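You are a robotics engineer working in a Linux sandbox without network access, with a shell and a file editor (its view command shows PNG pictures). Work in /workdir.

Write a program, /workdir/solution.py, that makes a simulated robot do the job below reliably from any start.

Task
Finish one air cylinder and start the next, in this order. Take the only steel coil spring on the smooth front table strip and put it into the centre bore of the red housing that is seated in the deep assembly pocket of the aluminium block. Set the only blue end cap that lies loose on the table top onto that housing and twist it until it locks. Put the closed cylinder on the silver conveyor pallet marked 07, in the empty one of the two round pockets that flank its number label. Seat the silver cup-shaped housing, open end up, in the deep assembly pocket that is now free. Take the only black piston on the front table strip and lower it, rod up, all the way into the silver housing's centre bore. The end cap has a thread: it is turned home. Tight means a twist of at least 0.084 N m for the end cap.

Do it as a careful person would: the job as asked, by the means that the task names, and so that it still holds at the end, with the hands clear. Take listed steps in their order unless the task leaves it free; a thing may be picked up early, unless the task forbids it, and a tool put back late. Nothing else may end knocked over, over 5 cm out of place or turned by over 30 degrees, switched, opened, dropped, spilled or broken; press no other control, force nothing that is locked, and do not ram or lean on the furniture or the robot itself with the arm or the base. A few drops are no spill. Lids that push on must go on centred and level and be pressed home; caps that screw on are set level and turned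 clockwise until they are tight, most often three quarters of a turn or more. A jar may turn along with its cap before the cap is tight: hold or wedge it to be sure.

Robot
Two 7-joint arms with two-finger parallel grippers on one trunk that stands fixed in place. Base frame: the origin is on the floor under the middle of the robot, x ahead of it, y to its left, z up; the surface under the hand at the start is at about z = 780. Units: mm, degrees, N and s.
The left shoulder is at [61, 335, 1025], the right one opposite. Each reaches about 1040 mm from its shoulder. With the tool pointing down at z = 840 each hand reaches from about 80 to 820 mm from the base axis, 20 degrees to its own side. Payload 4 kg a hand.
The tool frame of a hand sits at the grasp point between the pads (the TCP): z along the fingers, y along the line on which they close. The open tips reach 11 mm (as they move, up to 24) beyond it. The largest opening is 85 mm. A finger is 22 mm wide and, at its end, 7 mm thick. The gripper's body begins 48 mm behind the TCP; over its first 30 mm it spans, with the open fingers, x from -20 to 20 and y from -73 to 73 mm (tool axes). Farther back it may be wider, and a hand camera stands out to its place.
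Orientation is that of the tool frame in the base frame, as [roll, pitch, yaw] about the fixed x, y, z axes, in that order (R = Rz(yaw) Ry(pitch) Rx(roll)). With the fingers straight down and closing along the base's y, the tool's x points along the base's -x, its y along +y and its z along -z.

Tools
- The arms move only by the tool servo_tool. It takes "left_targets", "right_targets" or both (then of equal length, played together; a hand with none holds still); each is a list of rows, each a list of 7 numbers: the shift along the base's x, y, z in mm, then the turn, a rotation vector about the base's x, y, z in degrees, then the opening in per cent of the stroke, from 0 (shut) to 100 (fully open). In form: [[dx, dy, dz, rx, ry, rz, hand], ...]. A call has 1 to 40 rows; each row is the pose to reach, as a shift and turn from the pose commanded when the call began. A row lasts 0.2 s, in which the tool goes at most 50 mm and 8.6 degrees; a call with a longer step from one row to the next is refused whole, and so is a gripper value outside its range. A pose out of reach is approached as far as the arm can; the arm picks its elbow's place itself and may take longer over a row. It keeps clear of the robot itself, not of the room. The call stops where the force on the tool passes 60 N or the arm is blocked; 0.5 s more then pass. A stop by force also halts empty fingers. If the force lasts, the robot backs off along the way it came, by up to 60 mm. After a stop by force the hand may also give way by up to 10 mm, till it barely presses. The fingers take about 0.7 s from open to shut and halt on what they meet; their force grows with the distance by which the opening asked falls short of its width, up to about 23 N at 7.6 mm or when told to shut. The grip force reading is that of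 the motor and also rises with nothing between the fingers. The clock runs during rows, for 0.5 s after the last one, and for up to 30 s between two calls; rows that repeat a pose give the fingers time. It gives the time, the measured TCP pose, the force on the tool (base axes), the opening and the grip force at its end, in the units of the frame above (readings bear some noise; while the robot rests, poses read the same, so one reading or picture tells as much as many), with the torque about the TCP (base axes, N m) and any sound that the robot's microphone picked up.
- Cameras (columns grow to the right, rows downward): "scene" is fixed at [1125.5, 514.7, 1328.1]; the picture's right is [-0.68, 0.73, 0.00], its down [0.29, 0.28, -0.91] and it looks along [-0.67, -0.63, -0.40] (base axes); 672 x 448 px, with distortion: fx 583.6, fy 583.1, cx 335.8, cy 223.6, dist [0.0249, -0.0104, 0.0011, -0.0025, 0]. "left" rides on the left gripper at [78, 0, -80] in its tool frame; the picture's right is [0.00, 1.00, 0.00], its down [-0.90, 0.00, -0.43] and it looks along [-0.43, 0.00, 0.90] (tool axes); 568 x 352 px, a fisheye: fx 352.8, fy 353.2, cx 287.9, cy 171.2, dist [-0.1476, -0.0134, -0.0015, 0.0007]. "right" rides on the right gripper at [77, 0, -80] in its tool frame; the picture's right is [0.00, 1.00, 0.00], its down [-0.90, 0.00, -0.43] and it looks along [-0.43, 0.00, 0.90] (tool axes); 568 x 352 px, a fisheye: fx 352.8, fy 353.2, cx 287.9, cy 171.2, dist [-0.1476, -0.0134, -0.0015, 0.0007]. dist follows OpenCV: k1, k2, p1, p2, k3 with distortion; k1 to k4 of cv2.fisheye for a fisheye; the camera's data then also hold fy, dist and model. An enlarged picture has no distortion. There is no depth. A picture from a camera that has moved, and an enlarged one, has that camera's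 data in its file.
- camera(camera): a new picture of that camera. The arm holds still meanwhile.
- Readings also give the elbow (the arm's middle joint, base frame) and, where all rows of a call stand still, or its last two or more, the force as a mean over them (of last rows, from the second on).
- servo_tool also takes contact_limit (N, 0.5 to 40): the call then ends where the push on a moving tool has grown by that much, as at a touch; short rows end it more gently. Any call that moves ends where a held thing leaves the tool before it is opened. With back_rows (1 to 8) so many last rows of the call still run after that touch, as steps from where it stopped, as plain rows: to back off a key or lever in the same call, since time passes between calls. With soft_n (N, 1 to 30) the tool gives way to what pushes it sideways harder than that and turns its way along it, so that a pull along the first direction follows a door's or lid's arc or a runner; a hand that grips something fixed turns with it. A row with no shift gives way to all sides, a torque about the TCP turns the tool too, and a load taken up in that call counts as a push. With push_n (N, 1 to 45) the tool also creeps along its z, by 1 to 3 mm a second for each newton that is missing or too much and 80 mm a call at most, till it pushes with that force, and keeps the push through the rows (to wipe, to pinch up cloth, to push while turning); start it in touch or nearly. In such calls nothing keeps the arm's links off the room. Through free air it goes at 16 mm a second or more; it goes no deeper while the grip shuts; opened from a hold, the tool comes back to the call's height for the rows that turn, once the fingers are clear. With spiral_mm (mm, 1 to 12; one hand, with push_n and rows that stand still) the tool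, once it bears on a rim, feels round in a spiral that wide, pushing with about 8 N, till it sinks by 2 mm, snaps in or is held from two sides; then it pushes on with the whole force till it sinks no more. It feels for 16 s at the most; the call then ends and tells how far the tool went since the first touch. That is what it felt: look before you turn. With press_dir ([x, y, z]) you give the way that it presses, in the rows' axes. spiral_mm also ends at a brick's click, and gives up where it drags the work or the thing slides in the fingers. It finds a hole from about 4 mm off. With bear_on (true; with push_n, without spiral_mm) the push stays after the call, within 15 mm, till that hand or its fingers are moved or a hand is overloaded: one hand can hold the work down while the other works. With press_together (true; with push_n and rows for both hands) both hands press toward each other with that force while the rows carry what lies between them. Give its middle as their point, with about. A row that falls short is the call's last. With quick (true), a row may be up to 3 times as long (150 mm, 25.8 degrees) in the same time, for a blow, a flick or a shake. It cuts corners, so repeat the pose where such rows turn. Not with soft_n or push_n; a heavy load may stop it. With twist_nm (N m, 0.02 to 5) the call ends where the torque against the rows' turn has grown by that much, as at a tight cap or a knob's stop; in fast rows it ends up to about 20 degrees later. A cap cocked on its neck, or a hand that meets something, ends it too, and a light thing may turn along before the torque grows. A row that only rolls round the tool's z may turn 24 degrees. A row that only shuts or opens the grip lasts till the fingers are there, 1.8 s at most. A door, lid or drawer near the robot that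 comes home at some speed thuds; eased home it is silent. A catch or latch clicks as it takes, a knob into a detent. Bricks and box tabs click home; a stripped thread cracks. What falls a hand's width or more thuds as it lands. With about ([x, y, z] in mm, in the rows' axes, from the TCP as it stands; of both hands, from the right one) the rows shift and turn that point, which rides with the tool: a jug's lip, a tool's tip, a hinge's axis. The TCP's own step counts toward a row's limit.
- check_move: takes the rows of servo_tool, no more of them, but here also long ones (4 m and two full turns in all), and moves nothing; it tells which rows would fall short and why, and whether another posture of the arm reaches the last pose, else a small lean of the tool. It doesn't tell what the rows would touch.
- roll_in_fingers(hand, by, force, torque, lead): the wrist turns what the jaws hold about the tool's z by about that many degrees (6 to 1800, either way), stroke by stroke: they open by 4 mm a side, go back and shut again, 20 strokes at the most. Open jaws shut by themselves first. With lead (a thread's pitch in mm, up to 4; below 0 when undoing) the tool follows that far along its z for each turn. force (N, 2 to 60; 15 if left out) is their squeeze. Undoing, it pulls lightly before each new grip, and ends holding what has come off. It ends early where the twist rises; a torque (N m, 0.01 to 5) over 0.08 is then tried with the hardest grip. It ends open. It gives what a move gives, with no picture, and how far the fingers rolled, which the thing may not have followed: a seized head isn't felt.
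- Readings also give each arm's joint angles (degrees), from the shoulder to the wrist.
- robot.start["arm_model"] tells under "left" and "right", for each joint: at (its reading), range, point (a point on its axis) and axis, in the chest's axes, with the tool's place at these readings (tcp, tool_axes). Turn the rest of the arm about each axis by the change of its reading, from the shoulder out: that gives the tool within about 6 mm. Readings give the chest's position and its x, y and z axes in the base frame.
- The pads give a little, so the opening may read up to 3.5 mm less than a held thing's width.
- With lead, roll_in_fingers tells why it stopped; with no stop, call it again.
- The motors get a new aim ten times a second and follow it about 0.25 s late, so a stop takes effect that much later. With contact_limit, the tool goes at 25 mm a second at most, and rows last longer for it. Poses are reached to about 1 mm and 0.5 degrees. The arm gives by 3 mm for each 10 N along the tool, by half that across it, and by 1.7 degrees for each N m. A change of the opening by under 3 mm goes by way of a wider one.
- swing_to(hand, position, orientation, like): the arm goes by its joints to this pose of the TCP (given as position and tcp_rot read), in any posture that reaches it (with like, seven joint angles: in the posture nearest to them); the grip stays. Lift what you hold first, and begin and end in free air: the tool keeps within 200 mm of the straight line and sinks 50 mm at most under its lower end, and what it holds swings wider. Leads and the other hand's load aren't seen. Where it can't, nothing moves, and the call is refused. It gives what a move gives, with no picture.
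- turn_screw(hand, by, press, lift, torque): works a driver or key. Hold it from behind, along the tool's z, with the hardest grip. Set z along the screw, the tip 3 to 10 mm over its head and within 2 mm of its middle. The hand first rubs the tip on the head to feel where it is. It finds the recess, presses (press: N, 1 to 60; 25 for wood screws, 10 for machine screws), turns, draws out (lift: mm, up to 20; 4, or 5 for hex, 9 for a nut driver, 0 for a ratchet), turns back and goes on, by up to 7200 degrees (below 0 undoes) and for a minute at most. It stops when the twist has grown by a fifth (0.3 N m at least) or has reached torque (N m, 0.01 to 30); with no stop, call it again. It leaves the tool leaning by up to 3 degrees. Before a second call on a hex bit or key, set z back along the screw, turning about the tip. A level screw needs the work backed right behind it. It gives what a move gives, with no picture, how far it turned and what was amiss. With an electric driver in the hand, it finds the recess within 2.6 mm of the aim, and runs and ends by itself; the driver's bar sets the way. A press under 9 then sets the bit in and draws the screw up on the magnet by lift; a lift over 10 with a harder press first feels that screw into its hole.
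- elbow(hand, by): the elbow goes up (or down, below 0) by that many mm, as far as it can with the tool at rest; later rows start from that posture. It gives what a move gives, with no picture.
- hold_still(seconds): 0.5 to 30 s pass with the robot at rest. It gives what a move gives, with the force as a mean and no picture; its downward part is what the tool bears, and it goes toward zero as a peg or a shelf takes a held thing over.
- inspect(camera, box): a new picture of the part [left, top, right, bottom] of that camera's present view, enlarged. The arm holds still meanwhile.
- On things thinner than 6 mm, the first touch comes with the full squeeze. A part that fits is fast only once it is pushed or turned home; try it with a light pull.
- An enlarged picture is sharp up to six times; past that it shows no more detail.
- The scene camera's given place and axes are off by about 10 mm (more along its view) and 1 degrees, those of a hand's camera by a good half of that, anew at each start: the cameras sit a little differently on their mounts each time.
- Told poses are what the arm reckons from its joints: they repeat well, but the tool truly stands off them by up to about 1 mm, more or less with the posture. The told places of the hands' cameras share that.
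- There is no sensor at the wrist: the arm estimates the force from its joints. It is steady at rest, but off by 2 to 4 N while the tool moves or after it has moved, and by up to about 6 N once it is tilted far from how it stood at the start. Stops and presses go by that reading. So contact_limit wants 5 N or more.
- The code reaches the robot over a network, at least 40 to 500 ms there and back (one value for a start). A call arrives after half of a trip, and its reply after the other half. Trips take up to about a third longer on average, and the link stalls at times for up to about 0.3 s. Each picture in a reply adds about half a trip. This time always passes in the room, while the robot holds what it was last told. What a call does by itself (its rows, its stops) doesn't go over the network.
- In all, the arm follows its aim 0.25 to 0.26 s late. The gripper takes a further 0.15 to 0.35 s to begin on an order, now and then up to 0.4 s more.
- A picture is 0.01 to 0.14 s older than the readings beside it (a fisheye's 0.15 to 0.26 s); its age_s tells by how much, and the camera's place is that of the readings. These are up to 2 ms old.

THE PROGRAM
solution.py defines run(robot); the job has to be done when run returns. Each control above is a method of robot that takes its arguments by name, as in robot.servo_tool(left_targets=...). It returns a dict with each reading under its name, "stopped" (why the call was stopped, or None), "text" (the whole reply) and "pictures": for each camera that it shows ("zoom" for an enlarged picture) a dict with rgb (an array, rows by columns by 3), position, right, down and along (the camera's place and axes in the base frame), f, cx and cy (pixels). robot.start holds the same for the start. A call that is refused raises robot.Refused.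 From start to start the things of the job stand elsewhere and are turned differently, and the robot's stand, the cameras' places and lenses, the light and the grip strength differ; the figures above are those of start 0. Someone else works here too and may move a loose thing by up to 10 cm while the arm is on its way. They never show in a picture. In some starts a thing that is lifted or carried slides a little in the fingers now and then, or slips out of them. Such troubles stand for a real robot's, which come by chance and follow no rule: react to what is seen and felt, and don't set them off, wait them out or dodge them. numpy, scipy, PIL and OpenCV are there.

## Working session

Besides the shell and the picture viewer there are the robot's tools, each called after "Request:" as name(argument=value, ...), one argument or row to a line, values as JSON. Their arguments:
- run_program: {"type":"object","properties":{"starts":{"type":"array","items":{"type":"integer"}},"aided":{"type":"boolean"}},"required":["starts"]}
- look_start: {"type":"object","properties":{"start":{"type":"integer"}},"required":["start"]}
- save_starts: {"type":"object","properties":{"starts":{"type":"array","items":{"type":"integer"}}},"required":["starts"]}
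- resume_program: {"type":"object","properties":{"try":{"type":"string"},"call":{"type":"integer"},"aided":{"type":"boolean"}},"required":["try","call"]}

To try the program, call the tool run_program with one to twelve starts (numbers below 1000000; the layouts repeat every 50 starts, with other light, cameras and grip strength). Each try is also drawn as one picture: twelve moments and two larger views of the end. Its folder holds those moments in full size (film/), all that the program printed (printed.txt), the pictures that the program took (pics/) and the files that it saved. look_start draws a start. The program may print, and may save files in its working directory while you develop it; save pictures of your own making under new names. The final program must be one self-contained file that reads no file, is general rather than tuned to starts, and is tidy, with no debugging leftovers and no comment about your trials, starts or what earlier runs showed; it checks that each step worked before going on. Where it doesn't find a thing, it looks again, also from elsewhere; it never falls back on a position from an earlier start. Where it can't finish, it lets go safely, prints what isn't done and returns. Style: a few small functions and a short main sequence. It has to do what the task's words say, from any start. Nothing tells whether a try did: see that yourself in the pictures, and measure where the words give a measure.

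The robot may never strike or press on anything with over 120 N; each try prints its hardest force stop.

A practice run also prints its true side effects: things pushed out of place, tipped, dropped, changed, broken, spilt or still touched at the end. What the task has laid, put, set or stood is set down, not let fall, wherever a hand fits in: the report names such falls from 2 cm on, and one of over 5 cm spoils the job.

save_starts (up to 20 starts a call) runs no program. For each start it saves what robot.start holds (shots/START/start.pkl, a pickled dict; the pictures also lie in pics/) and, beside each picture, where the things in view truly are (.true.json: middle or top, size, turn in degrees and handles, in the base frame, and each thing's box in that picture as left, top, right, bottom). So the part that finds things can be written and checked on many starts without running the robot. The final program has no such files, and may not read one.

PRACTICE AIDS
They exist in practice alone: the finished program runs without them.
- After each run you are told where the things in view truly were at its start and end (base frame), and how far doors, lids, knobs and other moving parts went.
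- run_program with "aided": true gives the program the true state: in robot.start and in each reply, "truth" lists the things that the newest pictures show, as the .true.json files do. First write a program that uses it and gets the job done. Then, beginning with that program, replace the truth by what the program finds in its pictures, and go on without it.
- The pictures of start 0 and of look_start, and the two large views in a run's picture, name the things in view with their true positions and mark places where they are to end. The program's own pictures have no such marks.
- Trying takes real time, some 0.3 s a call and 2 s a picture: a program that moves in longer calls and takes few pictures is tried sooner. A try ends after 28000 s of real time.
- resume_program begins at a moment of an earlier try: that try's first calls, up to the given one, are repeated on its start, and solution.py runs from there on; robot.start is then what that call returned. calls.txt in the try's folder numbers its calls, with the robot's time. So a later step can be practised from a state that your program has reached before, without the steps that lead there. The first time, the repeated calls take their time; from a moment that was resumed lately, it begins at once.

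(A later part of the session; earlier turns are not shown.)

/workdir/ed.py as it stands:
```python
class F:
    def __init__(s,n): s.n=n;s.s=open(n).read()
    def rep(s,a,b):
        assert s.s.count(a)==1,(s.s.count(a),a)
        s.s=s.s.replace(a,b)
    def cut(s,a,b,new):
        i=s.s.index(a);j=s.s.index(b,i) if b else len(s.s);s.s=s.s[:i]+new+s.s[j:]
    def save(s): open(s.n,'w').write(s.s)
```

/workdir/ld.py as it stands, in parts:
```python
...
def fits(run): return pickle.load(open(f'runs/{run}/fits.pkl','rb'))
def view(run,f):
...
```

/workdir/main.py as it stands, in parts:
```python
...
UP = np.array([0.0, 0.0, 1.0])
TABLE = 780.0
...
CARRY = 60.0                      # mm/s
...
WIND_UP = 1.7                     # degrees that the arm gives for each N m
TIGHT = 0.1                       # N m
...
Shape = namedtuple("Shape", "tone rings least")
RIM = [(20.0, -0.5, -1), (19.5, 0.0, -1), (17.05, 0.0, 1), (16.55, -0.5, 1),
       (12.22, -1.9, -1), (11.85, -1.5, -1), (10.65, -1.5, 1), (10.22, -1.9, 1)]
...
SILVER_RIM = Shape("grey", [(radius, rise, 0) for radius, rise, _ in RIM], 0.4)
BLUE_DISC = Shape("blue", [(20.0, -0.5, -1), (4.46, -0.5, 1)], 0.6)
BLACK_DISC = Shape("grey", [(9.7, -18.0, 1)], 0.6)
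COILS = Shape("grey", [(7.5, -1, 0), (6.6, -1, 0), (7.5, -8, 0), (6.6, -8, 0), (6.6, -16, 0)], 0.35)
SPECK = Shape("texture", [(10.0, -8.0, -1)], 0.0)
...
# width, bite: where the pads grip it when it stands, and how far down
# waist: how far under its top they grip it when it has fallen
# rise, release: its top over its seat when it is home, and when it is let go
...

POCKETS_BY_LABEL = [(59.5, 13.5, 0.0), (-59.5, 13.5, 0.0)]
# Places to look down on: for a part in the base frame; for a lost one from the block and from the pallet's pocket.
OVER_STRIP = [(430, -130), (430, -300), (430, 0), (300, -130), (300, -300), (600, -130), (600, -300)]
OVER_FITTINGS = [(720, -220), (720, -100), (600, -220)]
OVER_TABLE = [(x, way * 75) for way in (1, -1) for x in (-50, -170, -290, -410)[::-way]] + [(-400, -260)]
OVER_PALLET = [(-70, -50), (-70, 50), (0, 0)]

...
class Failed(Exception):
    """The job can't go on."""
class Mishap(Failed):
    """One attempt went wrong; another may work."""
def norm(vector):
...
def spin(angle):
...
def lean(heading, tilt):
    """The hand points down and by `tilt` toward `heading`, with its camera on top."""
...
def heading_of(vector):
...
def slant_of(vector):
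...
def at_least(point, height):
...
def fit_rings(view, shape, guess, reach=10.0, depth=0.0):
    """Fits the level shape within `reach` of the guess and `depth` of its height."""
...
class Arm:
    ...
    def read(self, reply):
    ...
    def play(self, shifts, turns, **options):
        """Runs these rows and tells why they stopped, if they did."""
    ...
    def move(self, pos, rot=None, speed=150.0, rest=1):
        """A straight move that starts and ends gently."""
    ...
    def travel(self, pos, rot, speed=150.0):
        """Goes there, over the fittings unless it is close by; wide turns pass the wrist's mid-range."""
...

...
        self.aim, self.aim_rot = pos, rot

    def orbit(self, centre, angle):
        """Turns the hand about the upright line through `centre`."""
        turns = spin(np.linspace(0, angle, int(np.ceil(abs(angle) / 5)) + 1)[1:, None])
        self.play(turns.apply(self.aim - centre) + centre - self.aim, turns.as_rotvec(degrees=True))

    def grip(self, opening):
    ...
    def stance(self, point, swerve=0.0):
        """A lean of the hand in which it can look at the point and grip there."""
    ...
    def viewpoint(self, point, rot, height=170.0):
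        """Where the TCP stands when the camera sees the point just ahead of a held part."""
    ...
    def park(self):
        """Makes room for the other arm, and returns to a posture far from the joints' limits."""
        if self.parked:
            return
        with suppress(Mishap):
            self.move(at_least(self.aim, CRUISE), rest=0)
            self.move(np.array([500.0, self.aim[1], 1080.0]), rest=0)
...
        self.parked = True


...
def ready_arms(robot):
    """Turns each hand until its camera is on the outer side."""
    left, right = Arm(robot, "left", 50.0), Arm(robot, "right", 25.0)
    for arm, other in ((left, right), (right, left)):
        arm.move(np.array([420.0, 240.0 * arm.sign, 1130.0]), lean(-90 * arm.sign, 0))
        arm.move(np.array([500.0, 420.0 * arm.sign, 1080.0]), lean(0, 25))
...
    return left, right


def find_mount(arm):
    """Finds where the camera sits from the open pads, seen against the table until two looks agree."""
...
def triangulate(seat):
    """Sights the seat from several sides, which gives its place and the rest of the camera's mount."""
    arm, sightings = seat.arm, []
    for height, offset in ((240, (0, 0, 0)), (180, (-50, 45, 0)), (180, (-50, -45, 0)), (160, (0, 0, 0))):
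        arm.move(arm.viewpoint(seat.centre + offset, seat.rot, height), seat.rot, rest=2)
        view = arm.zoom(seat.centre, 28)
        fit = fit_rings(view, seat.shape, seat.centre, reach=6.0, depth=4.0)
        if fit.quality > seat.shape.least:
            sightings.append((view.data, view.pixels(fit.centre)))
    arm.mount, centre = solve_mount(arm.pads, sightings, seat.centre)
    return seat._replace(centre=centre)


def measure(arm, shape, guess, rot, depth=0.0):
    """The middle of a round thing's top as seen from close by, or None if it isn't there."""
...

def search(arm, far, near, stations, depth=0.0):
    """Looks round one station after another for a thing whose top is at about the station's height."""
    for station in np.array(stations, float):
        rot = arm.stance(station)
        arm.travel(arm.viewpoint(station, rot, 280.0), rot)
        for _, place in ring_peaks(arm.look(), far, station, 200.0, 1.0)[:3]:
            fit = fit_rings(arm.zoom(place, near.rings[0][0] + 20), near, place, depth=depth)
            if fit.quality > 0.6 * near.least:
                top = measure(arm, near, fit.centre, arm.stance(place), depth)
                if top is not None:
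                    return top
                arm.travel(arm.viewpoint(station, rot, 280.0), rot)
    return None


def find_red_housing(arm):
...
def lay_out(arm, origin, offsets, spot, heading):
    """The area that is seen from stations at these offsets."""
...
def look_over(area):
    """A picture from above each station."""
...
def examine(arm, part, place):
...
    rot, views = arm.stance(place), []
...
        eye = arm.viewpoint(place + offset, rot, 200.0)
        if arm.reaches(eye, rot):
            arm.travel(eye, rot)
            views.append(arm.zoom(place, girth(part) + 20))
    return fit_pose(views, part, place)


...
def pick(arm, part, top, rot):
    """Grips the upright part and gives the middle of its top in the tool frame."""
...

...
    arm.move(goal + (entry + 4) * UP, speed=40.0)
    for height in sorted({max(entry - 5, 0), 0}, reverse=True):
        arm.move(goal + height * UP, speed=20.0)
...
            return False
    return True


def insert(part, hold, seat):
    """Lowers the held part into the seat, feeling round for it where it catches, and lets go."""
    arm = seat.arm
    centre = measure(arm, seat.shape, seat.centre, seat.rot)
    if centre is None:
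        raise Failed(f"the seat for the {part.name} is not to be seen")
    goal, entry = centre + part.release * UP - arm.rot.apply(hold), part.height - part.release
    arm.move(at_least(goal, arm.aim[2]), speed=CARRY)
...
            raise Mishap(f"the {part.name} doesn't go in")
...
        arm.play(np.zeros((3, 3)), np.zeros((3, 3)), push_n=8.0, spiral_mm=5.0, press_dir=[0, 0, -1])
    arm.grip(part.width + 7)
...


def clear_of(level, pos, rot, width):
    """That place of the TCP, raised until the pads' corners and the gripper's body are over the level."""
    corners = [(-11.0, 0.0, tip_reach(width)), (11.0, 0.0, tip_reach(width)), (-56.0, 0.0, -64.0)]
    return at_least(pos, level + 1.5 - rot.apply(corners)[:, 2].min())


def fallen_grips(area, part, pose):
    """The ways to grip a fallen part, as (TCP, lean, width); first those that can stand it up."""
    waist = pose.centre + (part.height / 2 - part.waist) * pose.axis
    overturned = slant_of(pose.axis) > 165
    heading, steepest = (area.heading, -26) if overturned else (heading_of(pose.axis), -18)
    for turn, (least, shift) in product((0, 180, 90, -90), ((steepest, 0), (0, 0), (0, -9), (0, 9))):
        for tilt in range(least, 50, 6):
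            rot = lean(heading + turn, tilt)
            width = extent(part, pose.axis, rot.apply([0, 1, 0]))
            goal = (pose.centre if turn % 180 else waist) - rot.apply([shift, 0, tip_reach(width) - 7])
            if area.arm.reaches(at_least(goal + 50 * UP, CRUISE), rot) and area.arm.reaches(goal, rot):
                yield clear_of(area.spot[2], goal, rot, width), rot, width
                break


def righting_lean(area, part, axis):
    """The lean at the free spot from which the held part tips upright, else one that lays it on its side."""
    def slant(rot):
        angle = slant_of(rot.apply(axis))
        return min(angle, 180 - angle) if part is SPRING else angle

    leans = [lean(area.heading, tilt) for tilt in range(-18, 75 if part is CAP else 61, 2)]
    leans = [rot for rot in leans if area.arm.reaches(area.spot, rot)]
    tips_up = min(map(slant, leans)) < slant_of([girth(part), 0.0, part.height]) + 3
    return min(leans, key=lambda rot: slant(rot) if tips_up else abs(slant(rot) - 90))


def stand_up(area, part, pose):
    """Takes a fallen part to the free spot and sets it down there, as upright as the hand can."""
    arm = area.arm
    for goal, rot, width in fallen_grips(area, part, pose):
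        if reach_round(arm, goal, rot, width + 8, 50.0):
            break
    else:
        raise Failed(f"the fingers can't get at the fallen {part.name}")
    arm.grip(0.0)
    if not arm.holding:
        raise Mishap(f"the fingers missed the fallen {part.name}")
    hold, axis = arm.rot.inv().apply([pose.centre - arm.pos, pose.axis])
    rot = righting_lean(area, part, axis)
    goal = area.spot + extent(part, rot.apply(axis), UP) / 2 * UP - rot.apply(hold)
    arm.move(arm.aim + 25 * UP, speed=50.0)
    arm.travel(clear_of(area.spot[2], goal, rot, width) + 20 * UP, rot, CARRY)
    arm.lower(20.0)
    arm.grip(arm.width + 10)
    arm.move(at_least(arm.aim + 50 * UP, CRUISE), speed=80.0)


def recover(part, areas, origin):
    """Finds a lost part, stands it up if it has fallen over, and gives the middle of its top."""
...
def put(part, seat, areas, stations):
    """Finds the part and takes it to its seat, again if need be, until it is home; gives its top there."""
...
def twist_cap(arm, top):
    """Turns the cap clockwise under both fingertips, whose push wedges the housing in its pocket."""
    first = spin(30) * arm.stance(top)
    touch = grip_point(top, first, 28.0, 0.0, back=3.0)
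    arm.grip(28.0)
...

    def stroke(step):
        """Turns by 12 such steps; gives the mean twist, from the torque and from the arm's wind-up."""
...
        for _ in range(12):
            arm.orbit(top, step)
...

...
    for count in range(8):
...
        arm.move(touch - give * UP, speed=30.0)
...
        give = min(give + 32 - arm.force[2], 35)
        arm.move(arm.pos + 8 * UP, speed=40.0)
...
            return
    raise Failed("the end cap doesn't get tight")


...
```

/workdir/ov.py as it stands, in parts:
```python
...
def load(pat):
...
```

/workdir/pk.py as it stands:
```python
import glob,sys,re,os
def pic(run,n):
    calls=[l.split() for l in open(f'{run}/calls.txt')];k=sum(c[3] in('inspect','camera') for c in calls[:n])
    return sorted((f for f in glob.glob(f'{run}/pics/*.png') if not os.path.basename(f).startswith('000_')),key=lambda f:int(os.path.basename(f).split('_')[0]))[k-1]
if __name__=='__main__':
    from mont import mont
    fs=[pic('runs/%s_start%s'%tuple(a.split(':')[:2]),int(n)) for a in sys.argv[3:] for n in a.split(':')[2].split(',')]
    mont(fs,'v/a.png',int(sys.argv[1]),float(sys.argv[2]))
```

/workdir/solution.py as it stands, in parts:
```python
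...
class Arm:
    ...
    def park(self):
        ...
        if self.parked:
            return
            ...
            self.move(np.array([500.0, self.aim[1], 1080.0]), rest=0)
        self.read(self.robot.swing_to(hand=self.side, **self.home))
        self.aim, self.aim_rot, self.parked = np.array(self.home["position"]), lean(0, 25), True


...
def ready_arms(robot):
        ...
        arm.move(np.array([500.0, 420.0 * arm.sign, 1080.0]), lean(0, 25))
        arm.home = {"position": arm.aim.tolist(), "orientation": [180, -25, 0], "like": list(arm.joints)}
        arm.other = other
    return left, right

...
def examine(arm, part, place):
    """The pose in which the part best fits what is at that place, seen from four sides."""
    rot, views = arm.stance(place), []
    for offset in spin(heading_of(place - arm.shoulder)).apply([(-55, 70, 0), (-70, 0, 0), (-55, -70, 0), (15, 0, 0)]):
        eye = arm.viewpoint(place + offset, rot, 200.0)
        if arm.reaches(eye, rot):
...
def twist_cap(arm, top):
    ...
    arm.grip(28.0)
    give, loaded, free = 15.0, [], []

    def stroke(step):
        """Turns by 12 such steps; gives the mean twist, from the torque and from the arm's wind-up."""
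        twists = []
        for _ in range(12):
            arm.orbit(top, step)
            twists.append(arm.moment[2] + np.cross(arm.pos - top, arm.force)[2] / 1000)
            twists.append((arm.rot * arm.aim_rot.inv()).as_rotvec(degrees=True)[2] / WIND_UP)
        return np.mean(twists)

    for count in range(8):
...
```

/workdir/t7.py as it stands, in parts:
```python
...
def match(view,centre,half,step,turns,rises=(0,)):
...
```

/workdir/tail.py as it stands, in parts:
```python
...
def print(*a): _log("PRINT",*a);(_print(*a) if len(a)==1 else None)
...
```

```bash
cd /workdir && cat > e3.py <<'EOF'
from ed import F
f=F('main.py')
f.cut("def insert(","def clear_of(",'''def enters(arm, goal, entry, slack):
    """Lowers the TCP to the goal, and tells whether it followed to within `slack`."""
    arm.move(goal + (entry + 4) * UP, speed=40.0)
    for height in sorted({max(entry - 5, 0), 0}, reverse=True):
        arm.move(goal + height * UP, speed=20.0)
        if arm.pos[2] - arm.aim[2] > slack:
            return False
    return True


def insert(part, hold, seat):
    """Lowers the held part into the seat, feeling round for it where it catches, and lets go."""
    arm = seat.arm
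    centre = measure(arm, seat.shape, seat.centre, seat.rot)
    if centre is None:
        raise Failed(f"the seat for the {part.name} is not to be seen")
    goal, entry = centre + part.release * UP - arm.rot.apply(hold), part.height - part.release
    arm.move(at_least(goal, arm.aim[2]), speed=CARRY)
    if part.release > part.rise:
        # A steady push would wedge the fingers in the bore, so the part is tried at one place after another.
        if not any(enters(arm, goal + spin(137.5 * k).apply([0.6 * k ** 0.5, 0, 0]), entry, 2.0) for k in range(30)):
            raise Mishap(f"the {part.name} doesn't go in")
    elif not enters(arm, goal, entry, 1.0):
        arm.play(np.zeros((3, 3)), np.zeros((3, 3)), push_n=8.0, spiral_mm=5.0, press_dir=[0, 0, -1])
    arm.grip(part.width + 7)
    arm.move(arm.aim + 45 * UP, speed=80.0)
    arm.swing(arm.pos, arm.rot, arm.joints)


''')
f.rep('''        self.read(self.robot.swing_to(hand=self.side, **self.home))
        self.aim, self.aim_rot, self.parked = np.array(self.home["position"]), lean(0, 25), True
''','''        self.swing(*self.home)
        self.parked = True
''')
f.rep('''    def orbit(self, centre, angle):''','''    def swing(self, pos, rot, joints):
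        """Goes there in the posture nearest to these joints; after it the commanded pose is known exactly."""
        self.read(self.robot.swing_to(hand=self.side, position=pos.tolist(), like=list(joints),
                                      orientation=rot.as_euler("xyz", degrees=True).tolist()))
        self.aim, self.aim_rot = pos, rot

    def orbit(self, centre, angle):''')
f.rep('''        arm.home = {"position": arm.aim.tolist(), "orientation": [180, -25, 0], "like": list(arm.joints)}
        arm.other = other
''','''        arm.home, arm.other = (arm.aim, arm.aim_rot, arm.joints), other
''')
f.rep('''    """The pose in which the part best fits what is at that place, seen from four sides."""
    rot, views = arm.stance(place), []
    for offset in spin(heading_of(place - arm.shoulder)).apply([(-55, 70, 0), (-70, 0, 0), (-55, -70, 0), (15, 0, 0)]):
''','''    """The pose in which the part best fits what is at that place, seen from above and from all round."""
    rot, views = arm.stance(place), []
    ring = spin(heading_of(place - arm.shoulder) + np.arange(0, 360, 72)[:, None]).apply([-80.0, 0.0, 0.0])
    for offset in (np.zeros(3), *ring):
''')
f.cut("    for count in range(8):\n        arm.move(touch + 6","    raise Failed(\"the end cap",'''    arm.move(touch + 8 * UP, first)
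    for count in range(8):
        free = stroke(-5)
        arm.move(touch + 8 * UP, first)
        arm.move(touch - give * UP, speed=30.0)
        twists.append(stroke(-5) - free)
        give = min(give + 32 - arm.force[2], 35)
        arm.move(arm.pos + 8 * UP, speed=40.0)
        arm.move(touch + 8 * UP, first)
        print("twist", give, np.round(twists, 2), round(free, 2))
        if count > 3 and np.mean(twists[2:]) > TIGHT:
            return
''')
f.rep("    give, loaded, free = 15.0, [], []\n","    give, twists = 15.0, []\n")
f.rep('''        twists = []
        for _ in range(12):
            arm.orbit(top, step)
            twists.append(arm.moment[2] + np.cross(arm.pos - top, arm.force)[2] / 1000)
            twists.append((arm.rot * arm.aim_rot.inv()).as_rotvec(degrees=True)[2] / WIND_UP)
        return np.mean(twists)
''','''        readings = []
        for _ in range(12):
            arm.orbit(top, step)
            readings.append(arm.moment[2] + np.cross(arm.pos - top, arm.force)[2] / 1000)
            readings.append((arm.rot * arm.aim_rot.inv()).as_rotvec(degrees=True)[2] / WIND_UP)
        return np.mean(readings)
''')
f.save()
EOF
python3 e3.py; grep -h "seated" -A1 runs/032*/log.txt | grep fit# | cut -c1-150; sed -n 520,527p runs/032_start9/calls.txt | cut -c1-200;python3 - <<'EOF'
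import re
for l in open('/workdir/runs/032_start9/log.txt'):
    if re.match(r'\[(57[0-9]|58)',l): print(l[:170].rstrip())
EOF
```

```text
[103 t170]   fit#14 seated/measure COILS pic 103 [ 844.8 -152.8  830.7] d [ 0.4 -0.2  0. ] q 0.74
[151 t241]   fit#18 seated/measure BLUE_DISC pic 151 [ 844.1 -151.6  836.1] d [-0.2  1.1  0.1] q 0.94
[320 t468]   fit#22 seated/measure BLUE_DISC pic 320 [831.5 213.7 964.3] d [ 0.  -0.2  0.3] q 0.93
[368 t546]   fit#25 seated/measure SILVER_RIM pic 368 [ 843.8 -152.5  831.7] d [-0.5  0.2  0. ] q 0.23
[417 t628]   fit#28 seated/measure SILVER_RIM pic 417 [ 844.8 -152.6  832.1] d [0.5 0.  0.4] q 0.70
[468 t707]   fit#32 seated/measure BLACK_DISC pic 468 [ 845.3 -152.5  830.7] d [1.  0.1 0. ] q 0.65
[99 t164]   fit#14 seated/measure COILS pic 99 [ 795.5 -153.1  829.7] d [ 1.8 -0.5  0. ] q 0.67
[149 t248]   fit#18 seated/measure BLUE_DISC pic 149 [ 794.8 -152.6  834.9] d [ 1.1  0.  -0.1] q 0.95
[322 t485]   fit#22 seated/measure BLUE_DISC pic 322 [781.4 213.9 964.1] d [-0.4  1.4  0.4] q 0.94
[374 t576]   fit#26 seated/measure SILVER_RIM pic 374 [ 793.8 -153.1  830.7] d [ 0.1 -0.6 -0. ] q 0.73
[426 t660]   fit#30 seated/measure BLACK_DISC pic 426 [ 793.7 -153.7  829.7] d [-0.  -1.2  0. ] q 0.83
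[98 t142]   fit#13 seated/measure COILS pic 98 [ 792.1 -106.4  829.4] d [-2.3 -4.1  0. ] q 0.23
[199 t313]   fit#16 seated/measure COILS pic 199 [ 795.2 -100.4  829.4] d [0.7 1.9 0. ] q 0.71
[249 t397]   fit#20 seated/measure BLUE_DISC pic 249 [ 793.8 -103.1  836.2] d [-0.6 -0.8  1.6] q 0.95
[419 t585]   fit#24 seated/measure BLUE_DISC pic 419 [781.4 262.9 965.6] d [-0.3 -0.2 -0.1] q 0.93
[472 t683]   fit#28 seated/measure SILVER_RIM pic 472 [ 793.4 -101.1  832.1] d [-1.   1.2  1.8] q 0.72
[523 t761]   fit#32 seated/measure BLACK_DISC pic 523 [803.7 -92.4 829.4] d [9.2 9.9 0. ] q 0.16
[99 t145]   fit#14 seated/measure COILS pic 99 [ 796.  -151.9  831. ] d [1.1 0.2 0. ] q 0.77
[149 t229]   fit#18 seated/measure BLUE_DISC pic 149 [ 794.1 -152.9  836. ] d [-0.8 -0.8 -0.3] q 0.94
[320 t418]   fit#22 seated/measure BLUE_DISC pic 320 [780.6 213.1 965. ] d [-0.5 -0.  -0.3] q 0.94
[373 t512]   fit#26 seated/measure SILVER_RIM pic 373 [ 794.6 -153.   832. ] d [-0.3 -0.9 -0.1] q 0.69
[421 t584]   fit#29 seated/measure BLACK_DISC pic 421 [ 796.  -150.9  831. ] d [1.1 1.2 0. ] q 0.26
[585 t867]   fit#32 seated/measure BLACK_DISC pic 585 [ 795.3 -152.7  831. ] d [ 0.4 -0.6  0. ] q 0.88
520 756.1 s servo_tool
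521 757.6 s servo_tool
522 760.8 s servo_tool
523 762.6 s servo_tool
524 763.9 s servo_tool
525 765.9 s servo_tool
526 771.8 s servo_tool
527 773.2 s servo_tool
[570 t840]   fit#30 put/measure BLACK_DISC pic 570 [654.2 -25.6 834.9] d [ 0.1 -0.2  0. ] q 0.48
[570 t840] pick piston right
[572 t844]     lower (30.0,) True pos [650.1 -27.2 852.4] err [-0.2  0.2  0.9] F [-0.7 -0.7  2.8] w 21.2 ['pis 654,-25,824 y-16 t0']
[572 t844]   reach_round [650.3 -27.4 851.5] [180. -25.  28.] True [650.1 -27.2 852.4]
[573 t846]     grip (0.0,)  pos [650.3 -27.3 851.4] err [-0.   0.1 -0.1] F [-1.  -0.6  0.9] w 8.0 ['pis 654,-25,825 y-16 t0']
[573 t846] carry piston
[575 t851]   slide piston [0.  0.  0.3] tilt 0
[575 t851] insert piston
[577 t852]   fit#31 insert/measure SILVER_RIM pic 577 [ 794.8 -153.3  832. ] d [-0.1 -1.2  0. ] q 0.71
[581 t862]   !! ['the right tool went since the first touch: [-4.5, -0.4, -6.2]', 'stopped in row 3 (right hand): it sank and bears again, or is held from two sides; the
[582 t864]     grip (15.0,)  pos [ 787.8 -154.7  860.7] err [ 0.9 -0.2  0.3] F [-1.3  0.3  0.1] w 14.8 ['cyl 795,-152,819 y-171 t0', 'pis 795,-152,820 y-21 t0']
[583 t865] seated piston
[585 t867]   fit#32 seated/measure BLACK_DISC pic 585 [ 795.3 -152.7  831. ] d [ 0.4 -0.6  0. ] q 0.88
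[585 t867] withdraw left
[585 t867] withdraw right
[586 t868]     grip (15.0,)  pos [ 753.4 -162.9  896.1] err [ 0.8 -0.3  0.1] F [-0.4 -0.3  1. ] w 14.8 []
```

```bash
cd /workdir && cat ld.py && cat > t11.py <<'EOF'
from ld import *
import glob,sys
np.set_printoptions(suppress=True,precision=1)
for run in sorted(sum((glob.glob('runs/'+p) for p in sys.argv[1:]),[])):
    FF=pickle.load(open(run+'/fits.pkl','rb'));o=[]
    for k,f in enumerate(FF):
        if f['by'][0] in('insert','place'):
            r=M.fit_rings(view(run[5:],f),getattr(M,f['shape']),f['guess'],depth=4.)
            o.append('| %s tri %.1f dep %.1f'%(f['shape'][:3],f['guess'][2],r.centre[2]))
        elif f['by'][0] in('seated','put') and f['shape'] in('BLUE_DISC','SILVER_RIM') and f['fit'][1]>.5: o.append('-> %.1f'%f['fit'][0][2])
    print(run[5:],*o)
EOF
python3 t11.py '032*' '022*'
```

```text
import pickle,numpy as np,cv2
from pk import pic
import main as M
np.set_printoptions(suppress=True,linewidth=200,precision=2,legacy='1.25')
def fits(run): return pickle.load(open(f'runs/{run}/fits.pkl','rb'))
def view(run,f):
    d=dict(f['data']);d['rgb']=cv2.imread(pic('runs/'+run,f['pic']))[...,::-1];return M.View(d,f['mount'])
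022_start0
022_start1 | RED tri 831.5 dep 832.4 | COI tri 880.5 dep 878.4 | RED tri 831.5 dep 832.2 | BLU tri 879.1 dep 878.6 | POC tri 939.0 dep 938.5 | BLU tri 989.4 dep 989.2
022_start11
022_start4
022_start5 | RED tri 830.3 dep 831.7 | COI tri 879.4 dep 878.9 | RED tri 830.3 dep 831.7 | BLU tri 877.0 dep 878.9
022_start7 | RED tri 832.1 dep 833.1 | COI tri 881.3 dep 883.2 | RED tri 832.1 dep 833.2 | BLU tri 878.8 dep 878.9 | POC tri 942.3 dep 939.8 | BLU tri 992.5 dep 992.2 | POC tri 820.1 dep 819.8 | SIL tri 869.6 dep 869.2 | SIL tri 832.1 dep 831.4 | BLA tri 880.6 dep 883.6
022_start8 | RED tri 831.8 dep 833.0 | COI tri 880.9 dep 879.7 | RED tri 831.8 dep 833.1 | BLU tri 878.6 dep 878.4 | POC tri 939.3 dep 939.6 | BLU tri 989.2 dep 988.4 | POC tri 819.8 dep 821.4 | SIL tri 868.9 dep 869.8
022_start9
032_start1 | RED tri 831.7 dep 832.9 -> 788.0 | RED tri 831.7 dep 833.0 -> 836.1 -> 834.6 | POC tri 938.7 dep 938.1 -> 964.3 -> 805.0 -> 805.0 | POC tri 819.7 dep 820.3 -> 832.1 | SIL tri 831.7 dep 832.1
032_start11 | RED tri 830.7 dep 831.5 -> 788.0 | RED tri 830.7 dep 831.5 -> 834.9 -> 834.8 | POC tri 938.3 dep 938.7 -> 964.1 -> 805.0 | POC tri 818.7 dep 819.1 -> 830.7 | SIL tri 830.7 dep 830.7
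032_start4 | RED tri 830.4 dep 833.0 -> 788.0 | RED tri 830.4 dep 832.9 -> 836.2 -> 836.8 | POC tri 940.5 dep 939.7 -> 965.6 -> 805.0 | POC tri 818.4 dep 820.3 -> 832.1 | SIL tri 830.4 dep 832.4
032_start9 | RED tri 832.0 dep 832.9 -> 788.0 | RED tri 832.0 dep 832.9 -> 836.0 -> 836.4 | POC tri 940.0 dep 939.3 -> 965.0 -> 805.0 | POC tri 820.0 dep 820.4 -> 832.0 | SIL tri 832.0 dep 832.4
```

```bash
cd /workdir && cat > t12.py <<'EOF'
from ld import *
import glob,sys
np.set_printoptions(suppress=True,precision=1)
for run in sorted(sum((glob.glob('runs/'+p) for p in sys.argv[1:]),[])):
    FF=pickle.load(open(run+'/fits.pkl','rb'));o=[]
    for k,f in enumerate(FF):
        if f['by'][0] in('insert','place') and f['shape']=='RED_RIM':
            v=view(run[5:],f)
            for sh in [M.RED_RIM,M.SILVER_RIM]+[M.Shape('red',[r],0) for r in M.RIM]:
                r=M.fit_rings(v,sh,f['fit'][0],reach=1.,depth=4.);o.append('%.1f(%.2f)'%(r.centre[2],r.quality))
            print(run[5:],*o);break
EOF
python3 t12.py '032*' '022*'
```

```text
022_start1 832.4(0.82) 831.6(0.72) 831.5(0.95) 835.4(0.95) 824.8(0.76) 830.6(0.76) 832.3(0.93) 837.2(0.93) 827.5(0.88) 830.7(0.89)
022_start5 831.8(0.81) 831.0(0.67) 830.8(0.95) 834.6(0.95) 824.2(0.76) 829.8(0.76) 831.6(0.93) 836.4(0.93) 827.6(0.88) 830.1(0.89)
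022_start7 833.1(0.79) 832.4(0.61) 832.3(0.93) 836.0(0.94) 825.1(0.73) 830.8(0.73) 833.1(0.91) 837.8(0.91) 828.7(0.86) 836.1(0.86)
022_start8 833.1(0.81) 832.2(0.67) 832.0(0.94) 836.0(0.94) 824.9(0.75) 830.9(0.75) 832.9(0.93) 838.0(0.93) 828.7(0.89) 831.2(0.89)
032_start1 832.9(0.82) 832.1(0.71) 832.0(0.94) 835.9(0.95) 825.3(0.75) 831.1(0.75) 832.8(0.93) 837.7(0.93) 828.1(0.88) 831.2(0.90)
032_start11 831.6(0.83) 830.8(0.70) 830.6(0.94) 834.4(0.94) 823.8(0.76) 829.5(0.76) 831.4(0.93) 836.2(0.93) 827.7(0.89) 830.1(0.89)
032_start4 833.0(0.84) 832.3(0.72) 832.3(0.95) 836.0(0.95) 825.1(0.79) 830.8(0.79) 833.0(0.93) 837.8(0.93) 828.6(0.90) 831.1(0.90)
032_start9 832.9(0.83) 832.1(0.69) 831.9(0.94) 835.9(0.94) 824.7(0.77) 830.7(0.77) 832.8(0.93) 837.8(0.93) 828.5(0.89) 830.9(0.90)
```

```bash
cd /workdir && cat > e4.py <<'EOF'
from ed import F
f=F('main.py')
f.cut("RIM = [(20.0","BLUE_DISC =",'''RED_RIM = Shape("red", [(20.0, -0.5, -1), (16.55, -0.5, 1), (12.22, -1.9, -1), (10.22, -1.9, 1)], 0.5)
SILVER_RIM = Shape("grey", [(20.0, -0.5, 0), (19.5, 0.0, 0), (17.05, 0.0, 0), (16.55, -0.5, 0),
                            (12.22, -1.9, 0), (11.85, -1.5, 0), (10.65, -1.5, 0), (10.22, -1.9, 0)], 0.4)
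''')
f.cut("# waist: how far","POCKETS_BY_LABEL",'''# waist, tilts: how far under its top they grip it when it has fallen, and the hand's leans to right it
# rise, release: its top over its seat when it is home, and when it is let go
# body: its outline as cylinders (radius, lower end, upper end), from the bottom up
Part = namedtuple("Part", "name far near tone height width bite waist tilts rise release body")
SPRING = Part("spring", SPECK, COILS, "colour", 17.0, 15.0, 11.0, 8.5, (-18, 60), -1.0, 12.5,
              [(7.05, z, z) for z in np.linspace(-16.5, -0.5, 6)])
CAP = Part("end cap", BLUE_DISC, BLUE_DISC, "hue", 8.0, 40.0, 7.0, 2.0, (-26, 74), 4.3, 4.3,
           [(4.6, -5, -5), (13.0, -8, -8), (16.0, -8, -4), (20.0, -4, 0), (4.6, -1, -1)])
CYLINDER = Part("closed cylinder", BLUE_DISC, BLUE_DISC, "hue", 29.3, 40.0, 13.5, 12.0, (-18, 60), 25.3, 25.3,
                [(20.0, -29.3, -4), (20.0, -4, 0), (4.6, -1, -1)])
HOUSING = Part("silver housing", SILVER_RIM, SILVER_RIM, "colour", 25.0, 40.0, 10.0, 9.0, (-18, 60), 12.0, 12.0,
               [(20.0, -25, 0), (16.8, 0, 0), (12.0, -1.5, -1.5), (10.4, -1.5, -1.5)])
PISTON = Part("piston", BLACK_DISC, BLACK_DISC, "colour", 21.0, 8.0, 10.0, 3.5, (0, 66), -1.0, 11.5,
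              [(9.7, -21, -17.5), (4.0, -17.5, 0)])

''')
f.rep('''    overturned = slant_of(pose.axis) > 165
    heading, steepest = (area.heading, -26) if overturned else (heading_of(pose.axis), -18)
    for turn, (least, shift) in product((0, 180, 90, -90), ((steepest, 0), (0, 0), (0, -9), (0, 9))):''','''    heading = area.heading if slant_of(pose.axis) > 165 else heading_of(pose.axis)
    for turn, (least, shift) in product((0, 180, 90, -90), ((part.tilts[0], 0), (0, 0), (0, -9), (0, 9))):''')
f.rep("range(-18, 75 if part is CAP else 61, 2)","range(-18, part.tilts[1] + 1, 2)")
f.rep("part.height]) + 3","part.height]) + 10")
f.rep("    arm.grip(arm.width + 10)\n","    arm.grip(width + 10)\n")
f.rep('''    return seat._replace(centre=centre)

''','''    return seat._replace(centre=measure_seat(seat._replace(centre=centre), depth=4.0))

''')
f.rep('''def search(''','''def measure_seat(seat, depth=0.0):
    centre = measure(seat.arm, seat.shape, seat.centre, seat.rot, depth)
    if centre is None:
        raise Failed(f"the seat at {seat.centre.round()} is not to be seen")
    return centre


def search(''')
f.rep('''    arm = seat.arm
    centre = measure(arm, seat.shape, seat.centre, seat.rot)
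    if centre is None:
        raise Failed(f"the seat for the {part.name} is not to be seen")
''','''    arm, centre = seat.arm, measure_seat(seat)
''')
f.rep("(-50, -170, -290, -410)[::-way]] + [(-400, -260)]","(-50, -170, -290, -410, -510)[::-way]] + [(-400, -260)]")
f.save()
EOF
python3 e4.py && cat > ex13.py <<'EOF'

# ---- lay a part down in different directions, then recover it
def assemble(left, right):
    rng=np.random.default_rng(int(abs(right.first_pos.sum()*10)))
    find_mount(right)
    rim = find_red_housing(right)
    table = lay_out(right, np.array([*rim.centre[:2], TABLE]), [(-410,75),(-290,75),(-290,-75),(-410,-75)], (-360, 90), -30)
    put(SPRING,rim,[table],[(x, y, TABLE + 17) for x, y in OVER_STRIP])
    table=table._replace(views=look_over(table));part=PISTON
    origin=top=search(right,part.far,part.near,[(x, y, TABLE + part.height) for x, y in OVER_STRIP])
    for k in range(5):
        rot=lean(-30,-15);hold=pick(right,part,top,rot);right.move(right.aim+40*UP)
        rot=lean(rng.uniform(-60,-20) if k%2 else rng.uniform(75,100),62);spot=table.spot+[0,-20,15]
        right.travel(clear_of(TABLE,spot-rot.apply(hold),rot,8)+3*UP,rot);right.grip(40);right.move(right.aim+60*UP)
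        top=recover(part,[table],origin);t=measure(right,part.near,top,right.stance(top));top=top if t is None else t
    yield
EOF
cat main.py tail.py ex13.py > solution.py && python3 - <<'EOF'
import main as M, numpy as np
class A(M.Arm):
    def __init__(s): s.shoulder=np.array([61.,-335,1025]);s.tilt=25;s.side='r'
a=A()
for B in ((794,-202),(794,-102),(844,-202),(844,-102)):
    o=[]
    for x,y in M.OVER_TABLE:
        p=np.array([B[0]+x,B[1]+y,780.])
        try: r=a.stance(p);o.append((int(r.as_euler('xyz',degrees=True)[2]),int(M.norm(a.viewpoint(p,r,270)+r.apply(M.WRIST)-a.shoulder))))
        except Exception as e: o.append(None)
    print(B,o)
EOF
```

```text
(794, -202) [(123, 382), (-17, 362), (25, 369), (20, 466), (16, 571), (4, 544), (5, 435), (-12, 348), (-59, 373), (124, 391), (-80, 368)]
(794, -102) [(4, 359), (23, 348), (34, 412), (28, 504), (24, 604), (13, 559), (15, 452), (19, 353), (-33, 370), (125, 383), (-74, 378)]
(844, -202) [(-32, 384), (0, 349), (22, 408), (18, 509), (15, 616), (4, 591), (5, 480), (6, 375), (-41, 357), (101, 387), (-58, 352)]
(844, -102) [(8, 358), (39, 364), (31, 449), (26, 545), (22, 648), (12, 605), (14, 496), (17, 393), (-17, 353), (110, 389), (-54, 362)]
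```

```bash
cd /workdir && python3 - <<'EOF'
from ed import F
f=F('main.py')
f.cut("OVER_TABLE =","OVER_PALLET =",'''OVER_TABLE = [(-490, 110), (-410, 75), (-290, 75), (-170, 75), (-50, 75),
              (-50, -75), (-170, -75), (-290, -75), (-400, -260), (-410, -75)]
''')
f.save()
import main as M, numpy as np
class A(M.Arm):
    def __init__(s): s.shoulder=np.array([61.,-335,1025]);s.tilt=25;s.side='r'
a=A()
for B in ((794,-202),(794,-102),(844,-202),(844,-102)):
    p=np.array([B[0]-490,B[1]+110,780.]);print(a.stance(p).as_euler('xyz',degrees=True))
EOF
cat main.py tail.py ex13.py > solution.py
```

```text
[180. -25. -25.]
[180.        -25.         14.6841521]
[180.         -25.         -10.32933295]
[180.         -25.          29.49513961]
```

Request:
run_program(
  starts=[7],
  aided=true,
)

```text
start 7: the program ran to its end; ended at 532 s after 307 calls; force stops 0; side effects: none; picture: runs/033_start7/film.png
truly, at the start (base frame, mm): coil spring middle [420.0, -120.0, 788.0], turned -90.0 degrees; housing in block top [794.0, -202.0, 810.0], turned -90.0 degrees; cylinder housing middle [794.0, -202.0, 819.0], turned -40.0 degrees; rear right pocket of pallet seven top [782.0, 163.0, 936.0], turned -90.0 degrees; cylinder housing middle [409.0, -183.0, 792.0], turned -49.0 degrees; deep assembly pocket top [794.0, -202.0, 807.0], turned -90.0 degrees; piston middle [403.0, -291.0, 790.0], turned -66.0 degrees; housing silver top [409.0, -183.0, 783.0], turned -160.0 degrees; cylinder housing middle [663.0, 163.0, 948.0], turned -35.0 degrees; conveyor pallet middle [715.0, 196.0, 922.0], turned -90.0 degrees
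truly, at the end (base frame, mm): coil spring middle [794.0, -201.0, 822.0], turned -81.0 degrees; housing in block top [794.0, -202.0, 810.0], turned -90.0 degrees; cylinder housing middle [794.0, -202.0, 819.0], turned -40.0 degrees; rear right pocket of pallet seven top [782.0, 163.0, 936.0], turned -90.0 degrees; cylinder housing middle [409.0, -183.0, 792.0], turned -49.0 degrees; deep assembly pocket top [794.0, -202.0, 807.0], turned -90.0 degrees; piston middle [413.0, -101.0, 787.0], turned -132.0 degrees; housing silver top [409.0, -183.0, 783.0], turned -160.0 degrees; relay middle [542.0, -523.0, 791.0], turned -87.0 degrees; three-pole terminal block middle [574.0, -562.0, 791.0], turned -87.0 degrees; circuit board middle [555.0, -560.0, 783.0], turned -87.0 degrees; cylinder housing middle [663.0, 163.0, 948.0], turned -35.0 degrees; capacitor middle [542.0, -598.0, 796.0], turned -87.0 degrees; conveyor pallet middle [715.0, 196.0, 922.0], turned -90.0 degrees; duct cover middle [747.0, -475.0, 809.0], turned -90.0 degrees; end cap middle [687.0, -270.0, 784.0], turned -90.0 degrees
truly, parts that move: spring slide slides from 0 (shut) to 80 (open) mm: 0 at the start, 0 to 0 on the way, 0 at the end; plate clamp knob turns from 0 (shut) to 360 (open) degrees: 0 at the start, 0 to 0 on the way, 0 at the end; conveyor clamp knob turns from 0 (shut) to 360 (open) degrees: 0 at the start, 0 to 0 on the way, 0 at the end; outer left cupboard door turns from 0 (shut) to 100 (open) degrees: 0 at the start, 0 to 0 on the way, 0 at the end
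Trying again: right arm: out of reach.
Trying again: right arm: out of reach.
Trying again: right arm: out of reach.
Stopped: the piston can't be got back. Not done: spring into the red housing; end cap on and tight; cylinder onto pallet 07; silver housing into the block; piston into the silver housing.
```

```bash
cd /workdir && cat > lg.sh <<'EOF'
#!/bin/bash
# lg.sh run [from-call]
grep -v "fit#\|look_over\|  lower\|triangulate\|find_\|search \|withdraw\| carry \| insert \|seated \|mount\|PRINT Trying" runs/$1/log.txt | awk -v a=${2:-0} -v b=${3:-99999} '{n=substr($1,2)+0; if(n>=a && n<=b)print}' | sed -e 's/; the commanded pose[^]]*//' -e 's/stopped in row/row/' -e 's/\[49[0-9.]*, 4[12][0-9.]*, 10[78][0-9.]*\]//' -e 's/\[50[0-9.]*, 4[12][0-9.]*, 10[78][0-9.]*\]//' -e 's/ err \[[^]]*\]//' -e 's/  */ /g' | cut -c1-170
EOF
chmod +x lg.sh; ./lg.sh 033_start7 70
```

```text
[82 t113] pick piston right
[84 t118] reach_round [ 414.3 -298.4 811.6] [180. 15. -30.] True [ 414.1 -298.1 811.6]
[85 t120] grip (0.0,) pos [ 414.2 -298.1 811.7] F [ 1. -1.3 1.2] w 7.6 ['pis 403,-292,791 y-66 t1']
[90 t131] grip (40,) pos [ 433.3 -139. 812.6] F [-1.1 -2.6 0.8] w 40.4 ['pis 434,-130,787 y-39 t108']
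[91 t133] recover piston
[93 t137] !! ['right hand out of reach, approached as far as the arm can: row 7 (row 7: joint 4 at its en'] [410.9, -132.1, 916.3]
[94 t138] grip (85.0,) pos [ 411. -132.1 916.3] F [ 0.1 -2.8 -0.7] w 84.8 ['pis 434,-130,787 y-39 t108']
[109 t164] new [(0.61, array([ 433., -124., 785.])), (0.24, array([ 169., -346., 785.])), (0.21, array([ 451., -272., 805.])), (0.21, array([ 213., -272., 845.]))]
[122 t177] pose#0 [ 435.1 -130.1 787.2] tilt 108 head -104 score 129.0 q 0.67 ([434.0, -130.0, 787.0], 108)
[122 t177] stand_up piston
[127 t202] reach_round [ 433.5 -136.6 805.6] [ 180. 0. -104.] True [ 433.8 -136.4 805.4]
[128 t204] grip (0.0,) pos [ 433.7 -136.4 805.4] F [ 2.9 -0.1 1. ] w 7.6 ['pis 435,-129,787 y-34 t107']
[135 t225] grip (29.400000000000006,) pos [ 423.3 -104.8 807.2] F [2.6 0. 0. ] w 29.5 ['pis 428,-107,790 y114 t0']
[147 t240] new [(0.65, array([ 427., -106., 795.])), (0.24, array([ 389., -160., 845.])), (0.24, array([ 171., -332., 785.])), (0.21, array([ 397., -346., 835.]))]
[160 t254] pose#1 [ 428.2 -107.9 773.3] tilt 171 head -113 score 145.9 q 0.80 ([428.0, -107.0, 790.0], 0)
[160 t254] stand_up piston
[164 t269] reach_round [ 427.7 -108.9 805.5] [180. 0. -30.] True [ 427.9 -108.8 805.3]
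[165 t271] grip (0.0,) pos [ 427.9 -108.9 805.2] F [ 1.3 -0.6 2.1] w 19.2 ['pis 427,-108,790 y114 t0']
[169 t280] grip (32.51063059971851,) pos [409.6 -98.3 806.8] F [ 2.3 -1.3 0.9] w 32.9 ['pis 412,-100,787 y35 t108']
[181 t296] new [(0.68, array([409., -98., 785.])), (0.26, array([ 389., -160., 845.])), (0.26, array([ 171., -336., 785.])), (0.24, array([ 275., -184., 845.]))]
[194 t309] pose#2 [ 413.3 -100.2 787. ] tilt 109 head 149 score 132.3 q 0.67 ([412.0, -100.0, 787.0], 108)
[194 t309] stand_up piston
[198 t330] reach_round [407.6 -96.8 805.6] [180. 0. 149.] True [407.3 -96.7 805.7]
[199 t331] grip (0.0,) pos [407.3 -96.7 805.7] F [1.3 0.4 1.3] w 7.6 ['pis 414,-101,787 y38 t107']
[201 t339] !! ['right hand out of reach, approached as far as the arm can: row 16 (row 16: joint 4 at its '] [415.2, -99.0, 830.3]
[202 t340] grip (0.0,) pos [415.2 -99. 830.3] F [ 1.9 -2.6 -0.8] w 7.6 ['pis 425,-102,813 y-8 t83']
[203 t342] !! ['row 8 (right hand): the force on the tool changed by as much as was asked; the '] [416.7, -98.0, 807.6]
[204 t344] grip (15.6,) pos [417.5 -98.2 809.6] F [ 4.6 -0.3 4.1] w 16.1 ['pis 427,-99,787 y-18 t109']
[220 t373] new [(0.67, array([ 427., -100., 795.])), (0.26, array([ 167., -346., 785.])), (0.21, array([ 353., -370., 785.])), (0.21, array([ 173., -280., 795.]))]
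[233 t387] pose#3 [427.2 -98.9 787.3] tilt 109 head 84 score 132.5 q 0.72 ([426.0, -99.0, 787.0], 109)
[233 t387] stand_up piston
[237 t405] reach_round [427.9 -92.3 805.6] [180. 0. 84.] True [427.5 -92.5 806. ]
[238 t406] grip (0.0,) pos [427.5 -92.5 805.8] F [ 2.7 -1.5 1.1] w 7.9 ['pis 427,-100,787 y-17 t107']
[242 t420] grip (29.4,) pos [ 423.3 -103.9 807.6] F [ 1.9 -0.6 0.7] w 29.5 ['pis 429,-107,790 y-87 t0']
[254 t435] new [(0.65, array([ 429., -106., 785.])), (0.23, array([ 163., -348., 785.])), (0.21, array([ 263., -186., 845.])), (0.21, array([ 389., -160., 845.]))]
[267 t449] pose#4 [ 429.3 -108.5 773. ] tilt 170 head -101 score 136.5 q 0.76 ([429.0, -107.0, 790.0], 0)
[267 t449] stand_up piston
[271 t464] reach_round [ 429. -109.7 805.5] [180. 0. -30.] True [ 428.8 -109.4 805.2]
[272 t467] grip (0.0,) pos [ 428.8 -109.4 805.2] F [ 1.9 -2.3 0.1] w 18.8 ['pis 428,-109,790 y-86 t0']
[276 t475] grip (32.545276718705374,) pos [409.5 -98.4 806.1] F [ 1.9 -1.7 1.5] w 32.9 ['pis 413,-101,787 y-132 t109']
[288 t491] new [(0.67, array([ 419., -102., 805.])), (0.24, array([ 217., -284., 845.])), (0.24, array([ 181., -328., 795.])), (0.22, array([ 365., -364., 795.]))]
[301 t505] pose#5 [414.1 -99.9 787.1] tilt 109 head 149 score 145.9 q 0.72 ([413.0, -101.0, 787.0], 109)
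[301 t505] stand_up piston
[303 t519] !! ['right hand out of reach, approached as far as the arm can: row 19 (row 19: joint 6, 7 at i'] [380.5, -85.0, 905.1]
[304 t520] grip (27.400000000000002,) pos [380.2 -84.6 905.1] F [ 2.5 -3.7 1.7] w 26.8 []
[306 t522] !! ['right hand out of reach, approached as far as the arm can: row 1 (row 1: joint 6, 7 at its'] [379.6, -84.2, 934.5]
[307 t532] PRINT Stopped: the piston can't be got back. Not done: spring into the red housing; end cap on and tight; cylinder onto pallet 07; silver housing into the bloc
```

```bash
cd /workdir && python3 - <<'EOF'
import pickle,numpy as np
np.set_printoptions(suppress=True,precision=1,linewidth=200)
s=pickle.load(open('shots/7/start.pkl','rb'));m=s['arm_model']['right']
print(m.keys() if isinstance(m,dict) else type(m))
for j in (m['joints'] if isinstance(m,dict) and 'joints' in m else m): print(j)
EOF
cat > solution.py <<'EOF'
def run(robot):
    s=robot.start;print(s['right_position'],s['right_tcp_rot'],s['right_joint angles'],s['right_elbow'])
EOF
ls runs/033_start7; ls runs/033_start7/pics | tail -3; cat runs/033_start7/pics/$(ls runs/033_start7/pics | grep json | tail -1) | head -c 600; cat ex12.py | head -40
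```

```text
dict_keys(['at', 'range', 'point', 'axis', 'slides', 'tcp', 'tool_axes'])
at
range
point
axis
slides
tcp
tool_axes
calls.txt
film
film.png
fits.pkl
log.txt
pics
poses.pkl
printed.txt
solution.py
339_zoom.png
343_zoom.json
343_zoom.png
{"position": [346.9, -51.4, 1004.8], "right": [0.0507, -0.9987, 0.0001], "down": [-0.9987, -0.0507, 0.0067], "along": [-0.0067, -0.0004, -1.0], "f": 1150.6, "cx": -37.5, "cy": 712.8, "age_s": 0.162}
def assemble(left, right):
    rng=np.random.default_rng(1);R=[];a=right
    rd=a.read
    def read(r): rd(r);a.j=r['right_joint angles'];a.el=r['right_elbow'];a.txt=[l for l in r['text'].split('\n') if 'reach' in l or 'stopped' in l]
    a.read=read
    def go(tag,p,rot):
        try: a.travel(p,rot);ok=True
        except Mishap: ok=False
        w=p+rot.apply(WRIST)-a.shoulder
        e=rot.as_euler('xyz',degrees=True)
        _log('GO',tag,ok,p.round(),'h',round(e[2]),'t',round(-e[1]),'w',round(norm(w[:2])),round(w[2]),'wb',round(heading_of(w)),np.round(a.j),np.round(a.el),[t[-70:] for t in a.txt] if not ok else '')
        if not ok:
            try:
                a.read(a.robot.swing_to(hand='right',position=[450,-170,960],orientation=list(map(float,lean(-20,25).as_euler('xyz',degrees=True))),like=J));a.aim,a.aim_rot=a.pos,a.rot;_log('GO swing',a.pos,a.j)
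            except a.robot.Refused as e: _log('GO swing refused',e)
        return ok
    a.travel(np.array([450.,-170,CRUISE]),lean(-20,25));J=list(a.j);_log('GO home',J)
    for k in range(45):
        p=np.array([rng.uniform(310,520),rng.uniform(-380,60),TABLE+55]);rot=a.stance(p-40*UP)
        go('view',a.viewpoint(p-40*UP,rot),rot)
        r=lean(rng.uniform(-180,180),rng.choice([-26,-18,0]))
        if a.reaches(p+20*UP,r) and a.reaches(at_least(p,CRUISE),r):
            if go('grip',p+20*UP,r) and k%2==0:
                r=lean(-30,rng.choice([0,60,74]));go('spot',np.array([rng.choice([434,484]),rng.choice([-12,-112]),TABLE+75.]),r)
                with suppress(Mishap): a.move(at_least(a.aim,CRUISE))
    yield
```

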